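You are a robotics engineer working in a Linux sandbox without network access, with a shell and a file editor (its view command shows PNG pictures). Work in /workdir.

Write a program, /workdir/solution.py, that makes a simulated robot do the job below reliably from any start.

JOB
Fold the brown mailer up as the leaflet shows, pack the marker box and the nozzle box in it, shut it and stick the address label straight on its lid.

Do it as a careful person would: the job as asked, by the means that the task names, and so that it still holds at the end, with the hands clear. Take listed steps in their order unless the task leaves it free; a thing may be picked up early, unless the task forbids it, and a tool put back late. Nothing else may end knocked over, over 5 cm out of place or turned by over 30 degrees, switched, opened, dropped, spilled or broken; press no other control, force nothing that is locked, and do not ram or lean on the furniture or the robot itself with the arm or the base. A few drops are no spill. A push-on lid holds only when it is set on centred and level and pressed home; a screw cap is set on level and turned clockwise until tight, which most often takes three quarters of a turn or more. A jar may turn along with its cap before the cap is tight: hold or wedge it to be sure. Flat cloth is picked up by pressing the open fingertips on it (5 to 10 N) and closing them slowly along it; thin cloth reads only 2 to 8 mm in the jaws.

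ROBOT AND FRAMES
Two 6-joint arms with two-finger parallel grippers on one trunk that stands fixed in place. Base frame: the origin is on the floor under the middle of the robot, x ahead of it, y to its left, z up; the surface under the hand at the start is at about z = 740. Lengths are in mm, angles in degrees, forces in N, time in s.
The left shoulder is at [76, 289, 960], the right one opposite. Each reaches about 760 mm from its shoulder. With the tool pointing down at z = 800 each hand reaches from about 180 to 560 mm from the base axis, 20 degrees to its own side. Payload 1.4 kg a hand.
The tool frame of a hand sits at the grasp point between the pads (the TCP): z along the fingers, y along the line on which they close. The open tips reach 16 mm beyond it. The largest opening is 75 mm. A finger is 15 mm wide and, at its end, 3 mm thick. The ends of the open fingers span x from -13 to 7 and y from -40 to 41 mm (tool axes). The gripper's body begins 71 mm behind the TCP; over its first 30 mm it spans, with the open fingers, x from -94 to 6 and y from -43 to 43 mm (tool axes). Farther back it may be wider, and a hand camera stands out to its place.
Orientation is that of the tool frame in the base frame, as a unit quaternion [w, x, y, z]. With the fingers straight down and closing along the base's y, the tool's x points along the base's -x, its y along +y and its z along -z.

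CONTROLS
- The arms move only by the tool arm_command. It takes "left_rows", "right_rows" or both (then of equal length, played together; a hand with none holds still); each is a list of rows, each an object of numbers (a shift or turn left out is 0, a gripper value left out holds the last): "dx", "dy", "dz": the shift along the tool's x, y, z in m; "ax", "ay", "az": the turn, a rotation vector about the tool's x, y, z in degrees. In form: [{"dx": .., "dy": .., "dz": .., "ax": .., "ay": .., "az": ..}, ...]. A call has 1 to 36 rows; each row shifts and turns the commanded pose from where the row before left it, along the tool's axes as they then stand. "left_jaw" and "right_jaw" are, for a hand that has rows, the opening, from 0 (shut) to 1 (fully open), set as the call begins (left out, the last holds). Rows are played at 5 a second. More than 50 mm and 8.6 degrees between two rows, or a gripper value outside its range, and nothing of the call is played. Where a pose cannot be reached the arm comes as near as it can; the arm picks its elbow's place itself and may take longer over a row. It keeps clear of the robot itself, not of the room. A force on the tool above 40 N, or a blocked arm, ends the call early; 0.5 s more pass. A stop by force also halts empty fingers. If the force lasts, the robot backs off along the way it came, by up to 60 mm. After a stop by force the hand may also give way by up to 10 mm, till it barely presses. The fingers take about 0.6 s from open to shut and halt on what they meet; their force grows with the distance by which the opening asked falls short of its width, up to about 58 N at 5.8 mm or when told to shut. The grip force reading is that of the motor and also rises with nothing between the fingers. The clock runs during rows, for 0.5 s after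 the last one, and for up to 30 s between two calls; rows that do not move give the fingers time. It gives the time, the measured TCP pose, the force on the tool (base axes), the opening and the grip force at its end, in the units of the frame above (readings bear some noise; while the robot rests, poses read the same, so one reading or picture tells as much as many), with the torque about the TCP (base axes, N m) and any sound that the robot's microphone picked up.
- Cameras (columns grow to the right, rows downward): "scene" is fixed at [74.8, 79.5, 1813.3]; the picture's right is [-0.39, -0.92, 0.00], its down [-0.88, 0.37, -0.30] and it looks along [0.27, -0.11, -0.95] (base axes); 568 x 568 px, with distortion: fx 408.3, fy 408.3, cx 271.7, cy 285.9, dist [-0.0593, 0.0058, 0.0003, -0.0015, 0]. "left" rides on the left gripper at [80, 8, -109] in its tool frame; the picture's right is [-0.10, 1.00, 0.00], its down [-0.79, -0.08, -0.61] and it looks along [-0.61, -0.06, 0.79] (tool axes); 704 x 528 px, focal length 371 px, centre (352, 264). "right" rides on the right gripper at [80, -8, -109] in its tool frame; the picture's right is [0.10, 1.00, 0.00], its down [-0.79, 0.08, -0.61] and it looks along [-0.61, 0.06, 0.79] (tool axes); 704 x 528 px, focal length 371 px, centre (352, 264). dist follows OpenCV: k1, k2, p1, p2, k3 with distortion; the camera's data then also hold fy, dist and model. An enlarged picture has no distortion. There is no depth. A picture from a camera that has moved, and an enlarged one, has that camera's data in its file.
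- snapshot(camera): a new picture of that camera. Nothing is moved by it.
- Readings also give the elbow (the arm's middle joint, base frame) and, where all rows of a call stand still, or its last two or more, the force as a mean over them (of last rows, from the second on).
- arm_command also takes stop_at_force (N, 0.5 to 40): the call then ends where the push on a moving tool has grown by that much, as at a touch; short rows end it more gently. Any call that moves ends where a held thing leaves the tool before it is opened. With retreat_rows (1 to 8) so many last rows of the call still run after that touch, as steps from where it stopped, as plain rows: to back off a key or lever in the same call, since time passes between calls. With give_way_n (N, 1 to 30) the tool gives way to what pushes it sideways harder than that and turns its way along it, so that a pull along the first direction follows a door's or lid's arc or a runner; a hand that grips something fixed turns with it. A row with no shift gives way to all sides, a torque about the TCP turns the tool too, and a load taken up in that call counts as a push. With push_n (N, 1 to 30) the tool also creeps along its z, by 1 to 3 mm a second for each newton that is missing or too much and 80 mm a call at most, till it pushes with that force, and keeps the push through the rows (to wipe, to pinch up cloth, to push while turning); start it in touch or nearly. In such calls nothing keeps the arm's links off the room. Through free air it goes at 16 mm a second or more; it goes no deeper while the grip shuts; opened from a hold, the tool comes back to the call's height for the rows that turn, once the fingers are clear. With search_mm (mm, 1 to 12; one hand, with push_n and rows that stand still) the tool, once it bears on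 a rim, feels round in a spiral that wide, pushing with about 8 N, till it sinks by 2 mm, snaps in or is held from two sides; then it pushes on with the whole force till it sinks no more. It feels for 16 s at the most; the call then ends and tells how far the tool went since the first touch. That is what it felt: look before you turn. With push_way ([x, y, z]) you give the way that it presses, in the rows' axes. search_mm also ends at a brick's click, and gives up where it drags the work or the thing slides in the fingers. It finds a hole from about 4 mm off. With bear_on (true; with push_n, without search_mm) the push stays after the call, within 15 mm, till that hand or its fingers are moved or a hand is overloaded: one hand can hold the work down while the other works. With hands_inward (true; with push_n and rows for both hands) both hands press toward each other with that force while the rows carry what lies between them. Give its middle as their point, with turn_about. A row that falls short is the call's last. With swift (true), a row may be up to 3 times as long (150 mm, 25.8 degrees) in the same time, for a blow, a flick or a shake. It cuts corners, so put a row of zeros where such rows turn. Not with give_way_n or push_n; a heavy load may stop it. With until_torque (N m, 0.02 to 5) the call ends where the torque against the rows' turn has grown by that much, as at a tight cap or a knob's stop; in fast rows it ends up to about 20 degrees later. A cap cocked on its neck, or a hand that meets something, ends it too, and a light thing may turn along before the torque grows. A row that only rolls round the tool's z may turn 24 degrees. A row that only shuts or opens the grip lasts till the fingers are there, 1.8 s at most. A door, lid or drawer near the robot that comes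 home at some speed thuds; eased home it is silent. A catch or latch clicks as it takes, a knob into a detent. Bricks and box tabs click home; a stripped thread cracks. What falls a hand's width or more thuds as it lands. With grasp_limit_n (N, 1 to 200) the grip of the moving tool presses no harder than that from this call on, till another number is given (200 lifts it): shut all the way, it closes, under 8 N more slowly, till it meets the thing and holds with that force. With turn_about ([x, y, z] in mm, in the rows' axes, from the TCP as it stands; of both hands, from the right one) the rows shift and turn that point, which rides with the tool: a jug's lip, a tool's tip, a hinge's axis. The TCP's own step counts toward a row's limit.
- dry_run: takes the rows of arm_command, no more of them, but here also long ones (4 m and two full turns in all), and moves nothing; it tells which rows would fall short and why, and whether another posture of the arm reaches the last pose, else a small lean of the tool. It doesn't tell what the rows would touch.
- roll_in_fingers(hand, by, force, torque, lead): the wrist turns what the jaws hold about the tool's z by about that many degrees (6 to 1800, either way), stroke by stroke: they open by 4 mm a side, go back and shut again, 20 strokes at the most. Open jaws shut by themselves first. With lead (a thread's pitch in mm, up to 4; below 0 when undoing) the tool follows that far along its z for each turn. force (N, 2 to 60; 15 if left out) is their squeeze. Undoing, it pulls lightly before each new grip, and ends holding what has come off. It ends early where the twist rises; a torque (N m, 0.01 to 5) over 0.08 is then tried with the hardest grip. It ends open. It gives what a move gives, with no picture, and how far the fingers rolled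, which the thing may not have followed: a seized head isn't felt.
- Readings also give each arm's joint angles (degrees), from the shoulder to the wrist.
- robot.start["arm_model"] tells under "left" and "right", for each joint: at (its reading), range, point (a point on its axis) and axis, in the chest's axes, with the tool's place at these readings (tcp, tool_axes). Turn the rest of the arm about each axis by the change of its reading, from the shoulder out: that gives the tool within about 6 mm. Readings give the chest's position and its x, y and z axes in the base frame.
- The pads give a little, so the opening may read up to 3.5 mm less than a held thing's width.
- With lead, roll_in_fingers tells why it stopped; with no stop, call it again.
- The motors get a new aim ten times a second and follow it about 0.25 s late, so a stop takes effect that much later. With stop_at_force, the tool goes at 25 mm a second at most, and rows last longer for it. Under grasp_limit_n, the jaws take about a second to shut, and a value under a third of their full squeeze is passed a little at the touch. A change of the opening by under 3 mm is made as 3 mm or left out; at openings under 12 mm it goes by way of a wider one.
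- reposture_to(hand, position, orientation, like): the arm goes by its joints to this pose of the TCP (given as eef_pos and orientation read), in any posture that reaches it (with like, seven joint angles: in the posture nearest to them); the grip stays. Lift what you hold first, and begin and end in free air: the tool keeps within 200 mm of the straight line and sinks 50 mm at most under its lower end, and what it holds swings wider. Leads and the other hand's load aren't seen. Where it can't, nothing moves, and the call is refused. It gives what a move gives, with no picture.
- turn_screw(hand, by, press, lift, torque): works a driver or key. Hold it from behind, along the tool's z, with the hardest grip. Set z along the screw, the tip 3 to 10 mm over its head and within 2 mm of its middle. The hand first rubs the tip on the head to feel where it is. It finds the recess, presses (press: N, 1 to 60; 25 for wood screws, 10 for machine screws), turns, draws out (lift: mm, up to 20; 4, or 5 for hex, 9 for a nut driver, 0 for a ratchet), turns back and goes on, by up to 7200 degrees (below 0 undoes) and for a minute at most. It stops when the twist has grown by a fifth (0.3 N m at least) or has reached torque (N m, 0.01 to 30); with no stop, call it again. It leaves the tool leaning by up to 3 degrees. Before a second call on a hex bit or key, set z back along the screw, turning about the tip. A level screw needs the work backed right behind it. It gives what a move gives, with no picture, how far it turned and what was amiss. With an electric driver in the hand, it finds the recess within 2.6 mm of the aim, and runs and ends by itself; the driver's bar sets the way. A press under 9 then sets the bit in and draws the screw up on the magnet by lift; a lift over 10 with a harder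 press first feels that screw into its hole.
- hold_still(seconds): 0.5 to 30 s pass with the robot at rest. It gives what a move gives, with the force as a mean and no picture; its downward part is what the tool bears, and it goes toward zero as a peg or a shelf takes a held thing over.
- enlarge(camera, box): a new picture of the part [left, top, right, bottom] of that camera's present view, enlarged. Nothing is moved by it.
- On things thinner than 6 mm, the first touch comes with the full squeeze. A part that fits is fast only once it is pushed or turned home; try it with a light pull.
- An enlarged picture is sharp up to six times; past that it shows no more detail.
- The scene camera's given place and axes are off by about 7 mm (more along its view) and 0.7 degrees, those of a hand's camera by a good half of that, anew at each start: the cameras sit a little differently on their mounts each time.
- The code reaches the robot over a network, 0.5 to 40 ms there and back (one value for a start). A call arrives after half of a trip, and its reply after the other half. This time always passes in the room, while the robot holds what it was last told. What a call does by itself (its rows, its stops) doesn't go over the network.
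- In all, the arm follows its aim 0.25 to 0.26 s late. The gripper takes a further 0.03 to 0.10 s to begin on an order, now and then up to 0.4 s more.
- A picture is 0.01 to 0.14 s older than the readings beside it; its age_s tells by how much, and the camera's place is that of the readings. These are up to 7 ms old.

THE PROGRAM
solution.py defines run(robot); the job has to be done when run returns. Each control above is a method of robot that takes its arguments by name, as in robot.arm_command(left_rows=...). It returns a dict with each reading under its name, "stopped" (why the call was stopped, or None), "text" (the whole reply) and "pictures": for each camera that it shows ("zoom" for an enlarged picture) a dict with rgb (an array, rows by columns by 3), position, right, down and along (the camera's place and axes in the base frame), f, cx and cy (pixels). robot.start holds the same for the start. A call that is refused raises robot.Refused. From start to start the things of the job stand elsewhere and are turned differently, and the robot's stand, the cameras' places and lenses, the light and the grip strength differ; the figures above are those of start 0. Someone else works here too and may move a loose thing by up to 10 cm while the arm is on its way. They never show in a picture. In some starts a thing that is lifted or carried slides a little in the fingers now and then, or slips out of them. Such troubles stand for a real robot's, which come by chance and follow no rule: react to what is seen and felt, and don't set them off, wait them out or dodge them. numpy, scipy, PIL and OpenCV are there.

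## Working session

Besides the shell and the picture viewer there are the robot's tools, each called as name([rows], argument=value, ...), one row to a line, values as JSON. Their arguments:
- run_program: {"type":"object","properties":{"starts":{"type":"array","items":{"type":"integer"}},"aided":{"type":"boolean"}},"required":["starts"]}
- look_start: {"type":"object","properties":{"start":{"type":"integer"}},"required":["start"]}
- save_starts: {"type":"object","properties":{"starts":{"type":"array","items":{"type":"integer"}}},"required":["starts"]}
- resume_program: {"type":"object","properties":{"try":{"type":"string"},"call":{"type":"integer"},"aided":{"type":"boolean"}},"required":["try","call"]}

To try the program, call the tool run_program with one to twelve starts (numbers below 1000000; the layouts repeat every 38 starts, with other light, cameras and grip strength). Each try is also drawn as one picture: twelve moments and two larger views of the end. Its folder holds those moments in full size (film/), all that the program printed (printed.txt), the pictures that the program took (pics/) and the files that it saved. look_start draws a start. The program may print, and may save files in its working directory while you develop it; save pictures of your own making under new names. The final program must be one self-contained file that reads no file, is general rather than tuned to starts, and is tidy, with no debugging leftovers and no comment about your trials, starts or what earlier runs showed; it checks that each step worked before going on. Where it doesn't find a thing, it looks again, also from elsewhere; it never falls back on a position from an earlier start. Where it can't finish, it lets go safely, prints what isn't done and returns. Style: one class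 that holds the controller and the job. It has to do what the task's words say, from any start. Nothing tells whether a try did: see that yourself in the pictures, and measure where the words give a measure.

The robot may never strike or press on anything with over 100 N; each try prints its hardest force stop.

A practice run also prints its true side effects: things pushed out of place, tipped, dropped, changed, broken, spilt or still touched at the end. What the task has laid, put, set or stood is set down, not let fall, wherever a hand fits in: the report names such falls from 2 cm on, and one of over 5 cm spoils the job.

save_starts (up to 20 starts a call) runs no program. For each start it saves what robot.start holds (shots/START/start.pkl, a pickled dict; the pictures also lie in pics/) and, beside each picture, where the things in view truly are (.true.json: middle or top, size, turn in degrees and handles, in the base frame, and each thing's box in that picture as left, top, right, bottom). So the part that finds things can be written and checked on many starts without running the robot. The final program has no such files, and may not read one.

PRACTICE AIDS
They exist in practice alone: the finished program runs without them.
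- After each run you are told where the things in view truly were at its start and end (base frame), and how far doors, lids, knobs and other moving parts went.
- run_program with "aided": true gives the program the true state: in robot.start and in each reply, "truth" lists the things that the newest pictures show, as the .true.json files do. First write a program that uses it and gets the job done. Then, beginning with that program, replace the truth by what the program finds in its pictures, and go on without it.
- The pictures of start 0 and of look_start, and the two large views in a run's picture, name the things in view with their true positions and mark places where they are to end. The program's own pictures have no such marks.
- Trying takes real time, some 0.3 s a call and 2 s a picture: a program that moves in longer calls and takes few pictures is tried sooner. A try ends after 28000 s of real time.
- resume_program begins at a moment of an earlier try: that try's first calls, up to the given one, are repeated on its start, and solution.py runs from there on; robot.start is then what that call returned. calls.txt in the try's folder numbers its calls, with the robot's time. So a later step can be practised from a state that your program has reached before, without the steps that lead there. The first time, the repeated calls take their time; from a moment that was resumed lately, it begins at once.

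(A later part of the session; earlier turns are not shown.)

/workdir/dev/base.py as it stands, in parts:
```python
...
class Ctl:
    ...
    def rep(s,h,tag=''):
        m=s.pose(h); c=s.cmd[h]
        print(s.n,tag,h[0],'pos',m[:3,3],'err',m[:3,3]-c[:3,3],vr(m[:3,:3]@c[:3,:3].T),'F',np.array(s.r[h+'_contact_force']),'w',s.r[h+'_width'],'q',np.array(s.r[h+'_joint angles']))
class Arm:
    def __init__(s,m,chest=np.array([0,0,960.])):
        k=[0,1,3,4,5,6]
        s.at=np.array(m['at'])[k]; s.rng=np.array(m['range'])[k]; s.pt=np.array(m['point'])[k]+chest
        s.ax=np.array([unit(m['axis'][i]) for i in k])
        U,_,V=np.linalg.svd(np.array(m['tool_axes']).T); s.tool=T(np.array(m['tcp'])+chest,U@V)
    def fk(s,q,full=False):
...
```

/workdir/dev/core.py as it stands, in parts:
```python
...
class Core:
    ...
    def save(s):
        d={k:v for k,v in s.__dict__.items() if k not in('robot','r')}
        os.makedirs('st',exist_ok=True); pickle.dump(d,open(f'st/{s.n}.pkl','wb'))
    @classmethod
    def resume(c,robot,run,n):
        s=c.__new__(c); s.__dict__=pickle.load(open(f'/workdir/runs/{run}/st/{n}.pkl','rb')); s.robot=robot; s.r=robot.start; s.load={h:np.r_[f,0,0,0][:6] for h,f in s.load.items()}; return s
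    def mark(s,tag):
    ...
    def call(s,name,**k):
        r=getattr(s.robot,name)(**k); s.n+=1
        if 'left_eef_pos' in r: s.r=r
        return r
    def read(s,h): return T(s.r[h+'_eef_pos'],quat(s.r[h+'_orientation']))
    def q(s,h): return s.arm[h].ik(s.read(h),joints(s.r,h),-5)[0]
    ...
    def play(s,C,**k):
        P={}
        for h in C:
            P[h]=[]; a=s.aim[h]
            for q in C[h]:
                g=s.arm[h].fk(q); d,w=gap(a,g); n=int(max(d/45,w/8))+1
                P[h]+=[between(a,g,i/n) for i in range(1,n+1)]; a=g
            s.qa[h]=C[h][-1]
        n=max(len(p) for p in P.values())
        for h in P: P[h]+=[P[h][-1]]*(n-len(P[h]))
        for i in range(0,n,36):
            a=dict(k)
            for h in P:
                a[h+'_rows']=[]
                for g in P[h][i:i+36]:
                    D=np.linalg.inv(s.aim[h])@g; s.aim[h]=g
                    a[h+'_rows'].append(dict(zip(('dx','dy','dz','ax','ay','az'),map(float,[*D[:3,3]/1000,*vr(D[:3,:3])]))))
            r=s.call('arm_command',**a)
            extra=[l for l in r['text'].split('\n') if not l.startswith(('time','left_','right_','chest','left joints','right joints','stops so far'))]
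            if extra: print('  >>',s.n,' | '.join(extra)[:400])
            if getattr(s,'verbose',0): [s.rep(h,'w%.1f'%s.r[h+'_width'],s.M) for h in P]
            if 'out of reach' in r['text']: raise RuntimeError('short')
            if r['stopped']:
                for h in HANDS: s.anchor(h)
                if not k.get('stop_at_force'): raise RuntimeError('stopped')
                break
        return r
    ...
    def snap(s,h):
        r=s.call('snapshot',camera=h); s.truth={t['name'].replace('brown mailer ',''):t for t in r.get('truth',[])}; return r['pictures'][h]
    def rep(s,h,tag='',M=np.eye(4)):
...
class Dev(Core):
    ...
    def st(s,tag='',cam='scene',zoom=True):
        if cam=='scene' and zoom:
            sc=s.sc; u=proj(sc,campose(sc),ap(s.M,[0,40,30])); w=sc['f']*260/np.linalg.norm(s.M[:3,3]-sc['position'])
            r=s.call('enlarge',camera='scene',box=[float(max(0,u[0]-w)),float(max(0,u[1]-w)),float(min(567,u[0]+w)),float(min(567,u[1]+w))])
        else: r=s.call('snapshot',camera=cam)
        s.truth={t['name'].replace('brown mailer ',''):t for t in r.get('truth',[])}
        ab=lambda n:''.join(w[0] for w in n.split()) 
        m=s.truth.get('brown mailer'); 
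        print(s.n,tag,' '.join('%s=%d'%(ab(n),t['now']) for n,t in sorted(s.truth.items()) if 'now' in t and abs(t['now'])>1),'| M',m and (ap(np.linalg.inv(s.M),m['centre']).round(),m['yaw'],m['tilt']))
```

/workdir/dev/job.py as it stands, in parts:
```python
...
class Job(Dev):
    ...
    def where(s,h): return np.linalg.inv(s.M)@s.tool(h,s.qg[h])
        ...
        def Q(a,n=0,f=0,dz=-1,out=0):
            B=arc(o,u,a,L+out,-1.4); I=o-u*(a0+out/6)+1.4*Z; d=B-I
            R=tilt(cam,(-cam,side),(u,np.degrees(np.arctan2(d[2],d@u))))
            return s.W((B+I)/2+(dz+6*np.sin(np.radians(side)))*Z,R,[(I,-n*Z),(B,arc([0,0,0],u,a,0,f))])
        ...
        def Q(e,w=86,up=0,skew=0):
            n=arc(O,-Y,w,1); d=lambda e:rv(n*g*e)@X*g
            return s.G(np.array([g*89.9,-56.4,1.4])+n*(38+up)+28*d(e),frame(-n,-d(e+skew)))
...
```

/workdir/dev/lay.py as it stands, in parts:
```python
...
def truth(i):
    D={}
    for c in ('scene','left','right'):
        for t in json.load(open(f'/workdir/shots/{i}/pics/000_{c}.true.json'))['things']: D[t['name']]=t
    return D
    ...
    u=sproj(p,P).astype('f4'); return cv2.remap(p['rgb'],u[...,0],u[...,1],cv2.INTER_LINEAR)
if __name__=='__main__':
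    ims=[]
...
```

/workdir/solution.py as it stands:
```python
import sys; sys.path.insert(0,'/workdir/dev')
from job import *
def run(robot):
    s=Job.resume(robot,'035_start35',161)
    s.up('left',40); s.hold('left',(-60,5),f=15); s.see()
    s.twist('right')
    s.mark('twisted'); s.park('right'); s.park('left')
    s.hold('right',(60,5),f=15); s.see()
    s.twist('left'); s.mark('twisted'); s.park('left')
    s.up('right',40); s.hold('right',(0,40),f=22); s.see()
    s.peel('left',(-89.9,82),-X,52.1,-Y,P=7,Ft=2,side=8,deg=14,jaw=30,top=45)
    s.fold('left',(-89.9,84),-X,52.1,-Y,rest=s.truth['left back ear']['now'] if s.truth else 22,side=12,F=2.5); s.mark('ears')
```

```bash
cd /workdir; mkdir -p w; cat > w/geo.py <<'EOF'
import cv2
import numpy as np
from scipy.ndimage import map_coordinates
from scipy.spatial.transform import Rotation

X, Y, Z = np.eye(3)
O = np.zeros(3)
HANDS = ('left', 'right')
SIDE = {'left': -1, 'right': 1}
OTHER = {'left': 'right', 'right': 'left'}
TABLE = 740.
MID = 1.4                                        # half the card's thickness
STIFF = np.array([80, 80, 80, 10, 10, 10.])      # joint stiffness, N m / rad
DEAD = np.array([.24, .75, .55, .38, .38, .36])  # joint friction as a lag, degrees
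HOME = np.array([0, 30, 90, 40, 90, 0.])


def unit(v):
    v = np.asarray(v, float)
    return v / np.linalg.norm(v)


def cross_matrix(v):
    return np.array([[0, -v[2], v[1]], [v[2], 0, -v[0]], [-v[1], v[0], 0]])


def rot(v):
    """Rotation matrix of a rotation vector in degrees."""
    return cv2.Rodrigues(np.radians(np.asarray(v, float)))[0]


def rotvec(R):
    return np.degrees(Rotation.from_matrix(R).as_rotvec())


def pose(p, R=np.eye(3)):
    M = np.eye(4)
    M[:3, :3], M[:3, 3] = R, p
    return M


def inv(M):
    return pose(-M[:3, 3] @ M[:3, :3], M[:3, :3].T)


def put(M, P):
    """Points P of the frame M, in that frame's parent."""
    return np.asarray(P, float) @ M[:3, :3].T + M[:3, 3]


def between(A, B, t):
    return pose(A[:3, 3] + (B[:3, 3] - A[:3, 3]) * t, A[:3, :3] @ rot(t * rotvec(A[:3, :3].T @ B[:3, :3])))


def gap(A, B):
    return np.linalg.norm(A[:3, 3] - B[:3, 3]), np.linalg.norm(rotvec(A[:3, :3].T @ B[:3, :3]))


def frame(z, x):
    z = unit(z)
    x = unit(x - z * (x @ z))
    return np.c_[x, np.cross(z, x), z]


def tilt(camera, *leans):
    """Fingers down with the camera toward `camera`, then swung (toward, degrees) by each lean in turn."""
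    R = frame(-Z, camera)
    for toward, degrees in leans:
        R = rot(unit(np.cross(-Z, toward)) * degrees) @ R
    return R


def heading(degrees):
    return rot(Z * degrees) @ X


def swung(u, angle, along, inward=0.):
    """A vector in a flap that points along u when flat and is raised by `angle`."""
    c, s = np.cos(np.radians(angle)), np.sin(np.radians(angle))
    return along * (u * c + Z * s) + inward * (Z * c - u * s)


def box_gap(centres, radii, box):
    """Least distance from spheres (last axis) to a box given as (pose, half sizes)."""
    M, half = box
    d = np.abs((centres - M[:3, 3]) @ M[:3, :3]) - half
    return (np.linalg.norm(np.maximum(d, 0), axis=-1) + np.minimum(d.max(-1), 0) - radii).min(-1)


class Arm:
    """Kinematics of one arm. Its tool frame lies at the fingertips."""
    TIP = pose([0, 0, 16.])

    def __init__(self, model, chest):
        used = [0, 1, 3, 4, 5, 6]
        self.zero = np.array(model['at'])[used]
        self.range = np.array(model['range'])[used]
        self.points = put(chest, np.array(model['point'])[used])
        self.axes = np.array([chest[:3, :3] @ unit(model['axis'][i]) for i in used])
        U, _, V = np.linalg.svd(np.array(model['tool_axes']).T)
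        self.tool = chest @ pose(model['tcp'], U @ V) @ self.TIP
        self.twists = np.zeros((6, 4, 4))
        for W, p, a in zip(self.twists, self.points, self.axes):
            W[:3, :3], W[:3, 3] = cross_matrix(a), np.cross(p, a)

    def chain(self, q):
        """Tool pose, and a point and the direction of each joint's axis; q may hold many postures."""
        a = np.radians(q - self.zero)[..., None, None]
        M = np.eye(4) + np.sin(a) * self.twists + (1 - np.cos(a)) * (self.twists @ self.twists)
        for i in range(1, 6):
            M[..., i, :, :] = M[..., i - 1, :, :] @ M[..., i, :, :]
        R = M[..., :3, :3]
        return M[..., 5, :, :] @ self.tool, (R @ self.points[..., None])[..., 0] + M[..., :3, 3], (R @ self.axes[..., None])[..., 0]

    def fk(self, q):
        return self.chain(q)[0]

    def ik(self, G, q, margin=4):
        """The posture nearest to q for the tool pose G, and how far it falls short."""
        weight = np.array([1, 1, 1, 3, 3, 3.])
        for _ in range(50):
            M, P, A = self.chain(q)
            e = np.r_[G[:3, 3] - M[:3, 3], rotvec(G[:3, :3] @ M[:3, :3].T)] * weight
            if np.abs(e).max() < .03:
                break
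            J = np.r_[np.radians(np.cross(A, M[:3, 3] - P)).T, A.T] * weight[:, None]
            step = np.linalg.solve(J.T @ J + .1 * np.eye(6), J.T @ e)
            last, q = q, np.clip(q + step * min(1, 20 / np.abs(step).max()), self.range[:, 0] + margin, self.range[:, 1] - margin)
            if np.abs(q - last).max() < 1e-3:
                break
        return q, np.linalg.norm(e)

    def yielding(self, q, load):
        """How far the soft joints give way under a force and moment (N, N mm) at the fingertips."""
        M, P, A = self.chain(q)
        return np.degrees((np.cross(A, M[:3, 3] - P) @ load[:3] + A @ load[3:]) / 1000 / STIFF)

    def spheres(self, q, jaw):
        """Centres and radii of spheres that fill the hand, the wrist and the forearm."""
        M, P, A = self.chain(q)
        wide = max(33, jaw / 2 + 17)
        hand = [(x, y, -92, 16) for x in (-78, -44, -10) for y in (-wide, 0, wide)]
        hand += [(-44, 0, -130, 33), (-44, 0, -170, 35), (85, 0, -133, 22), (45, 0, -115, 12)]
        hand += [(x, g * (jaw / 2 + y), z, r) for g in (-1, 1) for x, y, z, r in
                 ((0, 1, -6, 6), (-6, 2, -20, 9), (-2, 4, -38, 8), (-23, 4, -38, 8), (-5, 9, -58, 11), (-26, 9, -58, 11), (-45, 9, -58, 11), (-70, 12, -70, 13))]
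        hand = np.array(hand, float)
        wrist, elbow = P[..., 3:4, :], P[..., 2:3, :]
        motor = A[..., 4:5, :] * np.sign(self.axes[4] @ (self.points[4] - self.points[5]))
        centres = [hand[:, :3] @ np.swapaxes(M[..., :3, :3], -1, -2) + M[..., None, :3, 3],
                   P[..., 4:5, :] + motor * np.array([[12], [40]]),
                   wrist + (elbow - wrist) * np.linspace(0, 1, 5)[:, None]]
        return np.concatenate(centres, -2), np.r_[hand[:, 3], 36, 36, 45, 40, 40, 45, 50]


class Panel:
    """A panel of the mailer's blank: X runs to the right, Y toward the lid, from the middle of the bottom."""

    def __init__(self, parent, hinge, out, outline):
        self.parent, self.out = parent, out
        self.hinge = out * hinge + MID * Z
        self.outline = np.array([(x, y, MID) for x, y in outline], float)
        low, high = self.outline.min(0), self.outline.max(0)
        self.box = pose((low + high) / 2), (high - low) / 2 + MID * Z


def blank():
    def whole(half):
        return half + [(-x, y) for x, y in half[::-1]]

    panels = {'bottom': Panel(None, 0, X, whole([(93.2, -56.4), (93.2, 56.4)])),
              'front wall': Panel('bottom', 56.4, -Y, whole([(3, -111), (9, -115), (12, -121.2), (89.9, -121.2), (89.9, -56.4)])),
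              'back wall': Panel('bottom', 56.4, Y, whole([(89.9, 56.4), (89.9, 121.5)])),
              'lid': Panel('back wall', 121.5, Y, whole([(82.3, 121.5), (82.3, 231)])),
              'tuck flap': Panel('lid', 231, Y, whole([(77.5, 231), (77.5, 272), (75.5, 280), (72, 285), (65, 290), (57, 291)]))}
    ear = [(89.9, 59.5), (138, 59.5), (142, 64), (142, 103), (117, 117.5), (89.9, 119)]
    sides = {'front ear': ('front wall', 89.9, [(x, -y) for x, y in ear]),
             'back ear': ('back wall', 89.9, ear),
             'outer wall': ('bottom', 93.2, [(93.2, -57.3), (158.3, -57.3), (158.3, 57.3), (93.2, 57.3)]),
             'wall top': ('outer wall', 158.3, [(158.3, -54), (165.1, -53.7), (165.1, 53.7), (158.3, 54)]),
             'inner wall': ('wall top', 165.1, [(165.1, -53.7), (228, -51), (228, -42), (230.7, -38), (230.7, -21), (228, -17), (228, 17),
                                                (230.7, 21), (230.7, 38), (228, 42), (228, 51), (165.1, 53.7)]),
             'lid wing': ('lid', 82.3, [(82.3, 125), (96, 128), (108, 135), (120, 146), (129, 157), (138, 171), (138, 205), (82.3, 225.5)])}
    for side, g in SIDE.items():
        for name, (parent, hinge, outline) in sides.items():
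            parent = f'{side} {parent}' if parent in sides else parent
            panels[f'{side} {name}'] = Panel(parent, hinge, g * X, [(g * x, y) for x, y in outline])
    return panels


PANELS = blank()
PLATFORM = pose([0, 0, 875]), np.array([160, 440, 19])


def folded(M, angles):
    """The frame of each panel, for a mailer at M with these hinge angles."""
    frames = {None: M}
    for name, panel in PANELS.items():
        R = rot(np.cross(panel.out, Z) * angles.get(name, 0))
        frames[name] = frames[panel.parent] @ pose(panel.hinge - R @ panel.hinge, R)
    del frames[None]
    return frames
EOF
cat > w/ctl.py <<'EOF'
from geo import *


class Trouble(Exception):
    """A step went wrong in a way that calls for a new look."""


class Ctl:
    def __init__(self, robot):
        self.robot, self.reading = robot, robot.start
        chest = pose(self.reading['chest position'], np.array(self.reading['chest axes']).T)
        self.arm = {h: Arm(self.reading['arm_model'][h], chest) for h in HANDS}
        self.offset = {h: np.zeros(6) for h in HANDS}
        self.shift = {h: np.zeros(3) for h in HANDS}
        self.jaw = {h: 75. for h in HANDS}
        self.aim, self.sent, self.goal, self.way, self.load = {}, {}, {}, {}, {}
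        self.M, self.angles, self.things = np.eye(4), {}, {}
        self.random = np.random.default_rng(0)
        for h in HANDS:
            self.anchor(h)

    # ---- readings

    def call(self, name, **arguments):
        reply = getattr(self.robot, name)(**arguments)
        if 'left_eef_pos' in reply:
            self.reading = reply
        return reply

    def read(self, h):
        w, *v = self.reading[h + '_orientation']
        return pose(self.reading[h + '_eef_pos'], Rotation.from_quat([*v, w]).as_matrix()) @ Arm.TIP

    def joints(self, h):
        return self.arm[h].ik(self.read(h), np.delete(self.reading[h + '_joint angles'], 2), -5)[0]

    def tool(self, h, q=None):
        """Where the fingertips truly are at these joint readings (the present ones if left out)."""
        return pose(self.shift[h]) @ self.arm[h].fk((self.joints(h) if q is None else q) + self.offset[h])

    def meant(self, h):
        """The pose that the hand was last sent to, in the mailer's frame."""
        return inv(self.M) @ self.tool(h, self.goal[h])

    def at(self, h):
        return inv(self.M) @ self.tool(h)

    def force(self, h):
        return self.M[:3, :3].T @ self.reading[h + '_contact_force']

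    def anchor(self, h):
        self.aim[h], self.sent[h] = self.read(h), self.joints(h)
        self.goal[h], self.way[h], self.load[h] = self.sent[h].copy(), np.zeros(6), np.zeros(6)

    # ---- planning

    def solve(self, h, G, q=None):
        """Joint readings that put the fingertips at G, or None."""
        for seed in (self.goal[h], HOME) if q is None else (q,):
            q, short = self.arm[h].ik(pose(-self.shift[h]) @ G, seed + self.offset[h])
            if short < 3:
                return q - self.offset[h]
        return None

    def spheres(self, h, q, jaw):
        centres, radii = self.arm[h].spheres(q + self.offset[h], jaw)
        return centres + self.shift[h], radii

    def clearance(self, h, q, jaw, other=None, touching=()):
        """Free room round the arm in each posture; `touching` names what it may come close to."""
        centres, radii = self.spheres(h, q, jaw)
        g = OTHER[h]
        others, sizes = self.spheres(g, *(other or (self.goal[g], self.jaw[g])))
        room = (np.linalg.norm(centres[..., None, :] - others, axis=-1) - sizes - radii[:, None]).min((-1, -2))
        boxes = {'platform': PLATFORM, 'table': (pose([0, 0, TABLE - 500]), np.array([2000, 2000, 500])), **self.things}
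        if 'mailer' not in touching:
            boxes.update({n: (F @ PANELS[n].box[0], PANELS[n].box[1]) for n, F in folded(self.M, self.angles).items()})
        for name, box in boxes.items():
            if name not in touching:
                room = np.minimum(room, box_gap(centres, radii, box))
        return room

    def route(self, h, end, jaw):
        """Postures from the present one to `end` that keep clear of everything known."""
        start = self.goal[h]
        need = min(20, *(self.clearance(h, np.array([start, end]), jaw) - 2))
        t = np.linspace(0, 1, 31)
        bumps = np.sin(np.pi * t[:, None] * [1, 2, 3])
        line = start + t[:, None] * (end - start)
        wanted = np.minimum(20, need + 150 * np.minimum(t, 1 - t))
        low, high = self.arm[h].range.T + np.array([[3], [-3]]) - self.offset[h]
        best = np.zeros((3, 6))
        for attempt in range(40):
            tries = best + self.random.normal(size=(24, 3, 6)) * np.array([[12], [7], [4]]) * self.random.random((24, 1, 1))
            tries[0] = best
            paths = np.clip(line + bumps @ tries, np.minimum(low, line), np.maximum(high, line))
            lack = np.maximum(wanted - self.clearance(h, paths, jaw), 0)
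            pick = np.argmin(lack.sum(1) + lack.max(1) + .02 * np.abs(tries).sum((1, 2)))
            best = tries[pick]
            if lack[pick].max() < (1 if attempt < 25 else 8):
                return paths[pick]
        raise Trouble(f'no clear way for the {h} hand')

    # ---- moving

    def place(self, p, R, force=O, moment=O):
        """A waypoint given in the mailer's frame: fingertip pose, and the force and moment to exert there."""
        return self.M @ pose(p, R), np.r_[self.M[:3, :3] @ force, self.M[:3, :3] @ moment]

    def play(self, h, postures, **options):
        arm, rows = self.arm[h], []
        for q in postures:
            A, B = self.aim[h], arm.fk(q)
            far, turn = gap(A @ inv(Arm.TIP), B @ inv(Arm.TIP))
            n = int(max(far / 44, turn / 8)) + 1
            for i in range(1, n + 1):
                G = between(A, B, i / n)
                D = Arm.TIP @ inv(self.aim[h]) @ G @ inv(Arm.TIP)
                rows.append(dict(zip(('dx', 'dy', 'dz', 'ax', 'ay', 'az'), map(float, [*D[:3, 3] / 1000, *rotvec(D[:3, :3])]))))
                self.aim[h] = G
            self.sent[h] = q
        for i in range(0, len(rows), 36):
            reply = self.call('arm_command', **{h + '_rows': rows[i:i + 36], h + '_jaw': self.jaw[h] / 75}, **options)
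            if reply['stopped'] or 'out of reach' in reply['text']:
                for g in HANDS if reply['stopped'] else (h,):
                    self.anchor(g)
                raise Trouble(f"the {h} arm was stopped: {reply['stopped'] or 'out of reach'}")

    def follow(self, h, path, **options):
        """Plays (posture, load) pairs, leading each joint by what the load and its friction hold back."""
        arm, postures = self.arm[h], []
        last = self.goal[h] + arm.yielding(self.goal[h], self.load[h])
        for q, load in path:
            lead = q + arm.yielding(q, load)
            self.way[h] = np.clip(self.way[h] + (lead - last) / .1, -1, 1)
            postures.append(lead + DEAD * self.way[h])
            last, self.goal[h], self.load[h] = lead, q, load
        self.play(h, postures, **options)

    def move(self, h, waypoints, step=20, turn=6, **options):
        """Straight lines through the waypoints, at most `step` mm and `turn` degrees a row."""
        q, load, path = self.goal[h], self.load[h], []
        A = self.tool(h, q)
        for B, wanted in waypoints:
            far, angle = gap(A, B)
            change = np.linalg.norm((wanted - load) * [1, 1, 1, .01, .01, .01])
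            n = int(max(far / step, angle / turn, change / step * 5) - .01) + 1
            for i in range(1, n + 1):
                q = self.solve(h, between(A, B, i / n), q)
                if q is None:
                    raise Trouble(f'the {h} hand cannot reach {B[:3, 3].round()}')
                path.append((q, load + (wanted - load) * i / n))
            A, load = B, wanted
        self.follow(h, path, **options)

    def travel(self, h, waypoint, jaw=None):
        """Goes to a pose through free air, round whatever is in the way."""
        end = self.solve(h, waypoint[0])
        if end is None:
            raise Trouble(f'the {h} hand cannot reach {waypoint[0][:3, 3].round()}')
        jaw = self.jaw[h] if jaw is None else jaw
        path = self.route(h, end, max(jaw, self.jaw[h]))
        run = np.r_[0, np.cumsum(np.abs(np.diff(path, axis=0) * [1.5, 1.3, 1.3, 1, 1, .8]).max(1))] + np.linspace(0, 1e-6, len(path))
        marks = np.linspace(0, run[-1], int(run[-1] / 6) + 2)[1:]
        self.jaw[h] = jaw
        self.follow(h, [(q, np.zeros(6)) for q in np.array([np.interp(marks, run, joint) for joint in path.T]).T])

    def grip(self, h, jaw, limit=200):
        self.jaw[h] = jaw
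        self.play(h, [self.sent[h]] * 4, grasp_limit_n=limit)
        return self.reading[h + '_width']

    def settle(self, h, within=1.):
        """Nudges the joints past their friction till the fingertips are where they were sent."""
        for _ in range(4):
            q = self.joints(h)
            if gap(self.tool(h, q), self.tool(h, self.goal[h]))[0] < within:
                return
            error = self.goal[h] - q
            moving = np.abs(error) > .04
            taut = (self.sent[h] - q) * np.sign(error) > .7 * DEAD
            self.way[h] = np.where(moving, np.sign(error), self.way[h])
            self.play(h, [np.where(moving, np.where(taut, self.sent[h] + error, self.goal[h] + .8 * DEAD * np.sign(error)), self.sent[h])])

    def wait(self, seconds):
        self.call('hold_still', seconds=seconds)

    def lift(self, h, by=40, way=Z):
        """Takes the load off, then draws the hand away."""
        G = self.meant(h)
        self.move(h, [self.place(G[:3, 3] + way * d, G[:3, :3]) for d in (2, by)])
EOF
cat > w/dev.py <<'EOF'
import os, pickle, sys
from geo import *
np.set_printoptions(precision=1,suppress=True,linewidth=170)
def newarm(a):
    m={k:list(np.insert(v,2,v[0],axis=0)) for k,v in (('at',a.at),('range',a.rng),('point',a.pt),('axis',a.ax))}
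    m['tcp']=a.tool[:3,3]; m['tool_axes']=a.tool[:3,:3].T; return Arm(m,np.eye(4))
class Dev:
    n=0
    def call(s,name,**k):
        r=super().call(name,**k); s.n+=1
        extra=[l for l in r.get('text','').split('\n') if not l.startswith(('time','left_','right_','chest','left joints','right joints','stops so far'))]
        if extra and name=='arm_command': print('  >>',s.n,' | '.join(extra)[:300])
        return r
    def save(s):
        os.makedirs('st',exist_ok=True); pickle.dump({k:v for k,v in s.__dict__.items() if k not in('robot','reading')},open(f'st/{s.n}.pkl','wb'))
    def mark(s,tag): s.wait(.5); s.save(); print('== MARK',tag,s.n)
    @classmethod
    def resume(c,robot,run,n):
        sys.path.append('/workdir/dev'); d=pickle.load(open(f'/workdir/runs/{run}/st/{n}.pkl','rb')); s=c.__new__(c)
        if 'qg' in d:
            d=dict(n=d['n'],arm={h:newarm(a) for h,a in d['arm'].items()},offset=d['off'],shift=d['fix'],aim={h:a@Arm.TIP for h,a in d['aim'].items()},sent=d['qa'],goal=d['qg'],way=d['way'],load=d['load'],M=d['M'],sc=d['sc'],
                   angles={k:t['now'] for k,t in d['truth'].items() if 'now' in t},jaw={'left':75.,'right':25.},random=np.random.default_rng(0),
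                   things={'feeder':(pose([504,-383,777],rot(Z*-95)),np.array([60,59,38])),'leaflet':(pose([705,330,873]),np.array([97,210,133])),'board':(pose([440,350,754],rot(Z*32)),np.array([85,100,14]))})
        s.__dict__=d; s.robot=robot; s.reading=robot.start
        if hasattr(robot,'sync'): robot.sync(s)
        return s
    def see(s,tag='',cam='scene',upd=True,w=260):
        if cam=='scene':
            sc=s.sc; C=pose(sc['position'],np.c_[sc['right'],sc['down'],sc['along']]); Q=put(inv(C),put(s.M,[0,20,30])); u=Q[:2]/Q[2]*sc['f']+[sc['cx'],sc['cy']]; w=sc['f']*w/Q[2]
            r=s.call('enlarge',camera='scene',box=[float(np.clip(v,0,567)) for v in(*(u-w),*(u+w))])
        else: r=s.call('snapshot',camera=cam)
        s.truth={t['name'].replace('brown mailer ',''):t for t in r.get('truth',[])}
        new={n:t['now'] for n,t in s.truth.items() if 'now' in t}; ch={n:a for n,a in new.items() if abs(a-s.angles.get(n,0))>1.5}; s.angles.update(new)
        m=s.truth.get('brown mailer')
        if s.truth: print(s.n,tag,' '.join('%s=%d'%(''.join(w[0] for w in n.split()),a) for n,a in sorted(ch.items())),'| M',m and (put(inv(s.M),m['centre']).round(),m['yaw'],m['tilt']))
        if m and upd: s.M=pose([*m['centre'][:2],740],rot(Z*m['yaw']))
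    def rep(s,h,tag=''):
        print(s.n,tag,h[0],'tip',s.at(h)[:3,3],'err',(s.at(h)-s.meant(h))[:3,3],'F',s.force(h),'w',s.reading[h+'_width'])
EOF
cat > w/stub.py <<'EOF'
import sys,runpy,time; sys.path.insert(0,'/workdir/w')
from dev import *
from ctl import *
class Stub:
    class Refused(Exception): pass
    def __init__(s,k):
        s.start=pickle.load(open(f'/workdir/shots/{k}/start.pkl','rb')); s.r=dict(s.start); s.job=None; s.quiet=False; s.low={}
        c=Ctl(s); s.A=c.arm; s.P=dict(c.aim); s.q=dict(c.goal)
    def sync(s,j):
        s.job=j; s.P=dict(j.aim); s.q=dict(j.goal); s.report(); j.reading=s.r
    def report(s):
        s.r=dict(s.r); s.r['text']='time'
        for h in HANDS:
            F=s.A[h].fk(s.q[h])@inv(Arm.TIP); s.r[h+'_eef_pos']=F[:3,3]; s.r[h+'_orientation']=np.roll(Rotation.from_matrix(F[:3,:3]).as_quat(),1); s.r[h+'_joint angles']=np.insert(s.q[h],2,0)
        return s.r
    def arm_command(s,**k):
        j=s.job
        for h in HANDS:
            if h+'_jaw' in k: s.r[h+'_width']=max(2.3,75*k[h+'_jaw'])
            for w in k.get(h+'_rows',[]):
                assert np.linalg.norm([w['dx'],w['dy'],w['dz']])<=.05 and np.linalg.norm([w['ax'],w['ay'],w['az']])<=8.6
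            if h+'_rows' in k: s.q[h]=j.goal[h]
        return s.report()
    def hold_still(s,**k): return s.r
    def snapshot(s,camera): return dict(pictures={camera:s.start['pictures'][camera]},truth=[])
    def enlarge(s,camera,box): return dict(pictures={'zoom':s.start['pictures'][camera]},truth=[])
def watch():
    old=Ctl.follow
    def follow(j,h,path,**k):
        q=np.array([p[0] for p in path]); C,R=j.spheres(h,q,j.jaw[h]); g=OTHER[h]; D,S=j.spheres(g,j.goal[g],j.jaw[g])
        low={'arms':(np.linalg.norm(C[...,None,:]-D,axis=-1)-S-R[:,None]).min(),'plat':box_gap(C,R,PLATFORM).min(),'table':(C[...,2]-R-740)[:,:13].min()+5}
        low.update({n:box_gap(C,R,b).min() for n,b in j.things.items()})
        low.update({n:box_gap(C[:,:13],R[:13],(F@PANELS[n].box[0],PANELS[n].box[1])).min()+5 for n,F in folded(j.M,j.angles).items()})
        low={n:round(v) for n,v in low.items() if v<12}
        if low: print('  ',j.n+1,h,sys._getframe(2).f_code.co_name,sys._getframe(2).f_lineno,low)
        return old(j,h,path,**k)
    Ctl.follow=follow
if __name__=='__main__':
    os.makedirs('/tmp/stub',exist_ok=True); os.chdir('/tmp/stub'); r=Stub(int(sys.argv[1])); watch(); Dev.rep=lambda *a,**k:None; t=time.time()
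    runpy.run_path('/workdir/solution.py')['run'](r); print('end %.1fs'%(time.time()-t))
EOF
```

```text
(no output)
```

```bash
cd /workdir; cat > w/ops.py <<'EOF'
from ctl import *
from dev import Dev


class Ops(Ctl):
    def finger(self, p, R, toward, jaw, force=O):
        """A waypoint that puts the pad of the finger on the side `toward` at p."""
        back = -np.sign(R[:, 1] @ toward) * R[:, 1] * jaw / 2
        return self.place(p + back, R, force, np.cross(-back, force))

    def park(self, h):
        g = SIDE[h]
        self.travel(h, (pose([330, -g * 370, 900], tilt(unit([-1, -g * .7, 0]))), None))

    def hold(self, h, p, jaw=75, lean=35, force=18, turn=0):
        out = heading(turn * SIDE[h]) * SIDE[h]
        R, p = tilt(out, (-out, lean)), np.array([*p, 0.])
        self.travel(h, self.place(p + 30 * Z, R), jaw)
        self.move(h, [self.place(p + 12 * Z, R)])
        self.settle(h, 2)
        self.move(h, [self.place(p + 5 * Z, R), self.place(p + 4 * Z, R, -force * Z)], 12)

    def peel(self, h, name, along, length, camera, push=8, pull=3, side=0, top=45, lean=10, jaw=42, first=None):
        u = PANELS[name].out
        hinge = PANELS[name].hinge * [1, 1, 0] + along + (6 * np.sin(np.radians(side)) - 1) * Z

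        def way(a, inward=0, up=0, out=0, high=0, leaning=None):
            R = tilt(camera, (-camera, side), (-u, lean + max(0, (leaning or a) - 12) * .55))
            G = self.finger(hinge + swung(u, a, length + out) + high * Z, R, u, jaw)[0]
            return G, self.place(O, R, swung(u, a, -inward, up))[1]

        self.travel(h, way(0, out=8, high=30), jaw)
        first and first()
        self.move(h, [way(0, out=5, high=7)], 6)
        self.settle(h)
        self.move(h, [way(0, 0, -1.5, 4), way(0, 0, -3, 4)], 3)
        self.move(h, [way(0, 4, -3), way(0, push, -3)], 5)
        self.move(h, [way(a, push * (1 - max(0, a - 20) / 80), pull * min(1, (a + 2) / 14))
                      for a in (0, 1, 2, 4, 7, 10, 14, 18, 24, 30, top)], 3)
        self.wait(4)
        self.move(h, [way(top * .7, 4, 1, leaning=top), way(top * .45, leaning=top), way(top * .45, out=15, leaning=top),
                      way(top * .45, out=15, high=35, leaning=top)], 8)

    def fold(self, h, name, along, length, camera, side=0, force=3, lean=(20, 30), top=145, first=None):
        u, rest = PANELS[name].out, self.angles.get(name, 15)
        hinge = PANELS[name].hinge + along

        def way(a, inward=0, up=0, off=O):
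            p = hinge + swung(u, a, length) + swung(u, max(a, 85 - lean[0]), -13, -4)
            p[2] = max(p[2], 2.5 + 6 * np.sin(np.radians(side)))
            return self.place(p + off, tilt(camera, (-camera, side), (-u, np.interp(a, (30, 90), lean))), swung(u, a, -inward, up))

        self.travel(h, way(rest, off=28 * u + 30 * Z), 0)
        first and first()
        self.move(h, [way(rest, off=12 * u)], 8)
        self.settle(h, 1.5)
        self.move(h, [way(rest), way(rest, 3)] + [way(a, np.interp(a, (20, 60), (force, 0)), .8 * force)
                                                  for a in np.arange(rest + 4, max(60, rest + 5), 8)], 5)
        for a in np.linspace(72, top, 6):
            self.move(h, [way(a, 0, force)], 6)
            force = np.clip(force + .15 * (self.meant(h) - self.at(h))[:3, 3] @ swung(u, a, 0, 1), 1, 12)
        self.wait(8)
        self.move(h, [way(top - 75 * t, 0, force * (1 - t)) for t in (.2, .4, .6, .8, 1)] + [way(top - 75, off=8 * u + 40 * Z)], 10)

    def twist(self, h, side, skew=20):
        g, wall = SIDE[side], self.angles['front wall']

        def way(ear, wall=86, high=0, skew=0):
            up = swung(-Y, wall, 1)
            p = np.array([g * 89.9, -56.4, MID]) + up * (38 + high) + rot(up * g * ear) @ X * g * 28
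            return self.place(p, frame(-up, rot(up * g * (ear + skew)) @ X * -g))

        self.travel(h, way(0, wall, 50, skew), 32)
        self.move(h, [way(0, wall, 0, skew)], 10)
        self.settle(h, 1.5)
        self.grip(h, 0, 25)
        self.move(h, [way(a) for a in range(skew, 151, 10)], turn=5)
        self.wait(8)
        self.move(h, [way(a) for a in (135, 120, 105, 90, 85)])
        self.grip(h, 25)
        self.move(h, [way(85, high=55)])

    def swing(self, h, first=0, last=48, ear=85):
        """Takes the back ear and turns the back wall up against the table."""
        side = h
        g, rest = SIDE[side], self.angles.get('back wall', 0)
        slant = first - rest
        top = min(91, last - slant)

        def way(b, press=0, high=0, e=self.angles[side + ' back ear']):
            F = folded(np.eye(4), {'back wall': b, side + ' back ear': e})[side + ' back ear']
            z = F[:3, :3] @ heading(-slant * g) * -g
            x = F[:3, :3] @ heading(-slant * g) 
            x = F[:3, :3] @ rot(Z * -slant * g) @ -Y
            p = put(F, [g * (89.9 + 22), 56.4 + 26, MID]) - z * high
            return self.place(p, frame(z, x), -press * Z, X * press * (113 + p[1] - 56.4))

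        self.travel(h, way(rest, high=55), 26)
        self.move(h, [way(rest)], 10)
        self.settle(h, 1.5)
        self.grip(h, 0)
        self.move(h, [way(b, min(3, .2 * (b - rest)) if rest < 5 else 2 * (b - rest) / (top - rest)) for b in np.linspace(rest, top, 10)[1:]], turn=3)
        self.rep(h, 'swung'); self.see('top %d' % top, upd=False)
        if top > 89:
            self.move(h, [way(top, 5)])
            return True
        self.wait(8)
        end = max(rest, .65 * (top - 13))
        self.move(h, [way(b, 2 * (b - end) / (top - end)) for b in np.linspace(top, end, 5)[1:]], turn=4)
        self.grip(h, 26)
        self.move(h, [way(end, high=55)])

    def roll(self, h, side, y=3, side_lean=28, jaw=50):
        u, rest = SIDE[side] * X, self.angles[side + ' outer wall']
        hinge = 93.2 * u + y * Y + MID * Z

        def way(p, lean, force=O, jaw=jaw):
            return self.finger(p, tilt(-Y, (Y, side_lean), (-u, lean)), -u, jaw, force)

        def rising(a, off=O, force=1):
            p = hinge + swung(u, a, 135) + swung(u, max(a, 65), -np.interp(a, (50, 90), (16, 28)), -6) + off
            return way(p, 20, swung(u, a, 0, force))

        self.travel(h, rising(rest, 30 * u + 30 * Z, 0), jaw)
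        self.move(h, [rising(rest, 14 * u, 0)], 8)
        self.settle(h, 2)
        self.move(h, [rising(rest, force=0)] + [rising(a) for a in np.linspace(rest + 3, 90, 8)], 10)
        self.rep(h, 'up'); self.see('up', upd=False)
        top = hinge + 65 * Z - 3 * u
        for A in ((105, 120), (135, 150), (165, 180)):
            self.move(h, [way(top + swung(u, a, 42, -4), 20, swung(u, a, 0, 3)) for a in A], 5)
            self.rep(h, 'over'); self.see('over', upd=False)
        for z, lean in ((50, 12), (36, 6), (26, 3)):
            self.move(h, [way(hinge - 47 * u + z * Z, lean, -3 * Z)], 5)
            self.rep(h, 'down'); self.see('down', upd=False)
        for width in (38, 26, 16, 0):
            self.jaw[h] = width
            self.move(h, [way(hinge - (max(width, 10) - 2) * u + 26 * Z, 3, O, max(width, 10))] * 2, 4, grasp_limit_n=200)
            self.rep(h, 'squeeze'); self.see('squeeze', upd=False)


class Job(Dev, Ops):
    pass
EOF
sed -i "/x = F\[:3, :3\] @ heading(-slant \* g) $/d" w/ops.py
cat > solution.py <<'EOF'
import sys; sys.path.insert(0,'/workdir/w')
from ops import *
def run(robot):
    s=Job.resume(robot,'036_start35',189)
    s.angles.update({'right back ear':85,'right front ear':85,'front wall':82})
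    s.lift('left'); s.park('left')
    s.hold('right',(165,5),force=15); s.see()
    s.twist('left','left'); s.see(); s.mark('twisted'); s.angles['left front ear']=85
    s.lift('right'); s.hold('right',(0,45),lean=25,force=22); s.see()
    s.peel('left','left back ear',82*Y,52.1,-Y,push=7,pull=2,side=8,lean=14,jaw=30); s.see()
    s.fold('left','left back ear',84*Y,52.1,-Y,side=12,force=2.5); s.see(); s.mark('ears'); s.angles['left back ear']=85
    s.lift('right'); s.hold('right',(-20,5),lean=25,force=18,jaw=60); s.see()
    s.peel('left','left outer wall',O,134.8,-Y,push=5,pull=1.3,side=0,lean=10,jaw=42,top=48); s.see(); s.mark('left wall')
    s.lift('right'); s.park('left')
    for b in (23,41,41):
        if s.swing('right'): break
        s.angles['back wall']=b; s.see('swung')
    s.mark('back wall')
EOF
python w/stub.py 35
```

```text
== MARK twisted 205
== MARK ears 231
   239 left peel 36 {'board': 10}
   240 left peel 37 {'board': 10}
   241 left peel 38 {'board': 12}
== MARK left wall 246
   252 right swing 101 {'front wall': 12, 'right front ear': 10}
   262 right swing 101 {'front wall': 10, 'right front ear': 11}
   272 right swing 101 {'front wall': 12}
== MARK back wall 279
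end 2.3s
```

```bash
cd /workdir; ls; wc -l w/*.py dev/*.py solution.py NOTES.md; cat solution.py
```

```text
NOTES.md
dev
pics
runs
shots
solution.py
start0
summ.py
w
  191 w/ctl.py
   38 w/dev.py
  201 w/geo.py
  142 w/ops.py
   40 w/stub.py
   76 dev/base.py
  140 dev/core.py
   18 dev/geom.py
   98 dev/job.py
   21 dev/lay.py
   15 dev/mont.py
   20 dev/rect0.py
   39 dev/stub.py
   58 dev/vis.py
   18 solution.py
   30 NOTES.md
 1145 total
import sys; sys.path.insert(0,'/workdir/w')
from ops import *
def run(robot):
    s=Job.resume(robot,'036_start35',189)
    s.angles.update({'right back ear':85,'right front ear':85,'front wall':82})
    s.lift('left'); s.park('left')
    s.hold('right',(165,5),force=15); s.see()
    s.twist('left','left'); s.see(); s.mark('twisted'); s.angles['left front ear']=85
    s.lift('right'); s.hold('right',(0,45),lean=25,force=22); s.see()
    s.peel('left','left back ear',82*Y,52.1,-Y,push=7,pull=2,side=8,lean=14,jaw=30); s.see()
    s.fold('left','left back ear',84*Y,52.1,-Y,side=12,force=2.5); s.see(); s.mark('ears'); s.angles['left back ear']=85
    s.lift('right'); s.hold('right',(-20,5),lean=25,force=18,jaw=60); s.see()
    s.peel('left','left outer wall',O,134.8,-Y,push=5,pull=1.3,side=0,lean=10,jaw=42,top=48); s.see(); s.mark('left wall')
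    s.lift('right'); s.park('left')
    for b in (23,41,41):
        if s.swing('right'): break
        s.angles['back wall']=b; s.see('swung')
    s.mark('back wall')
```

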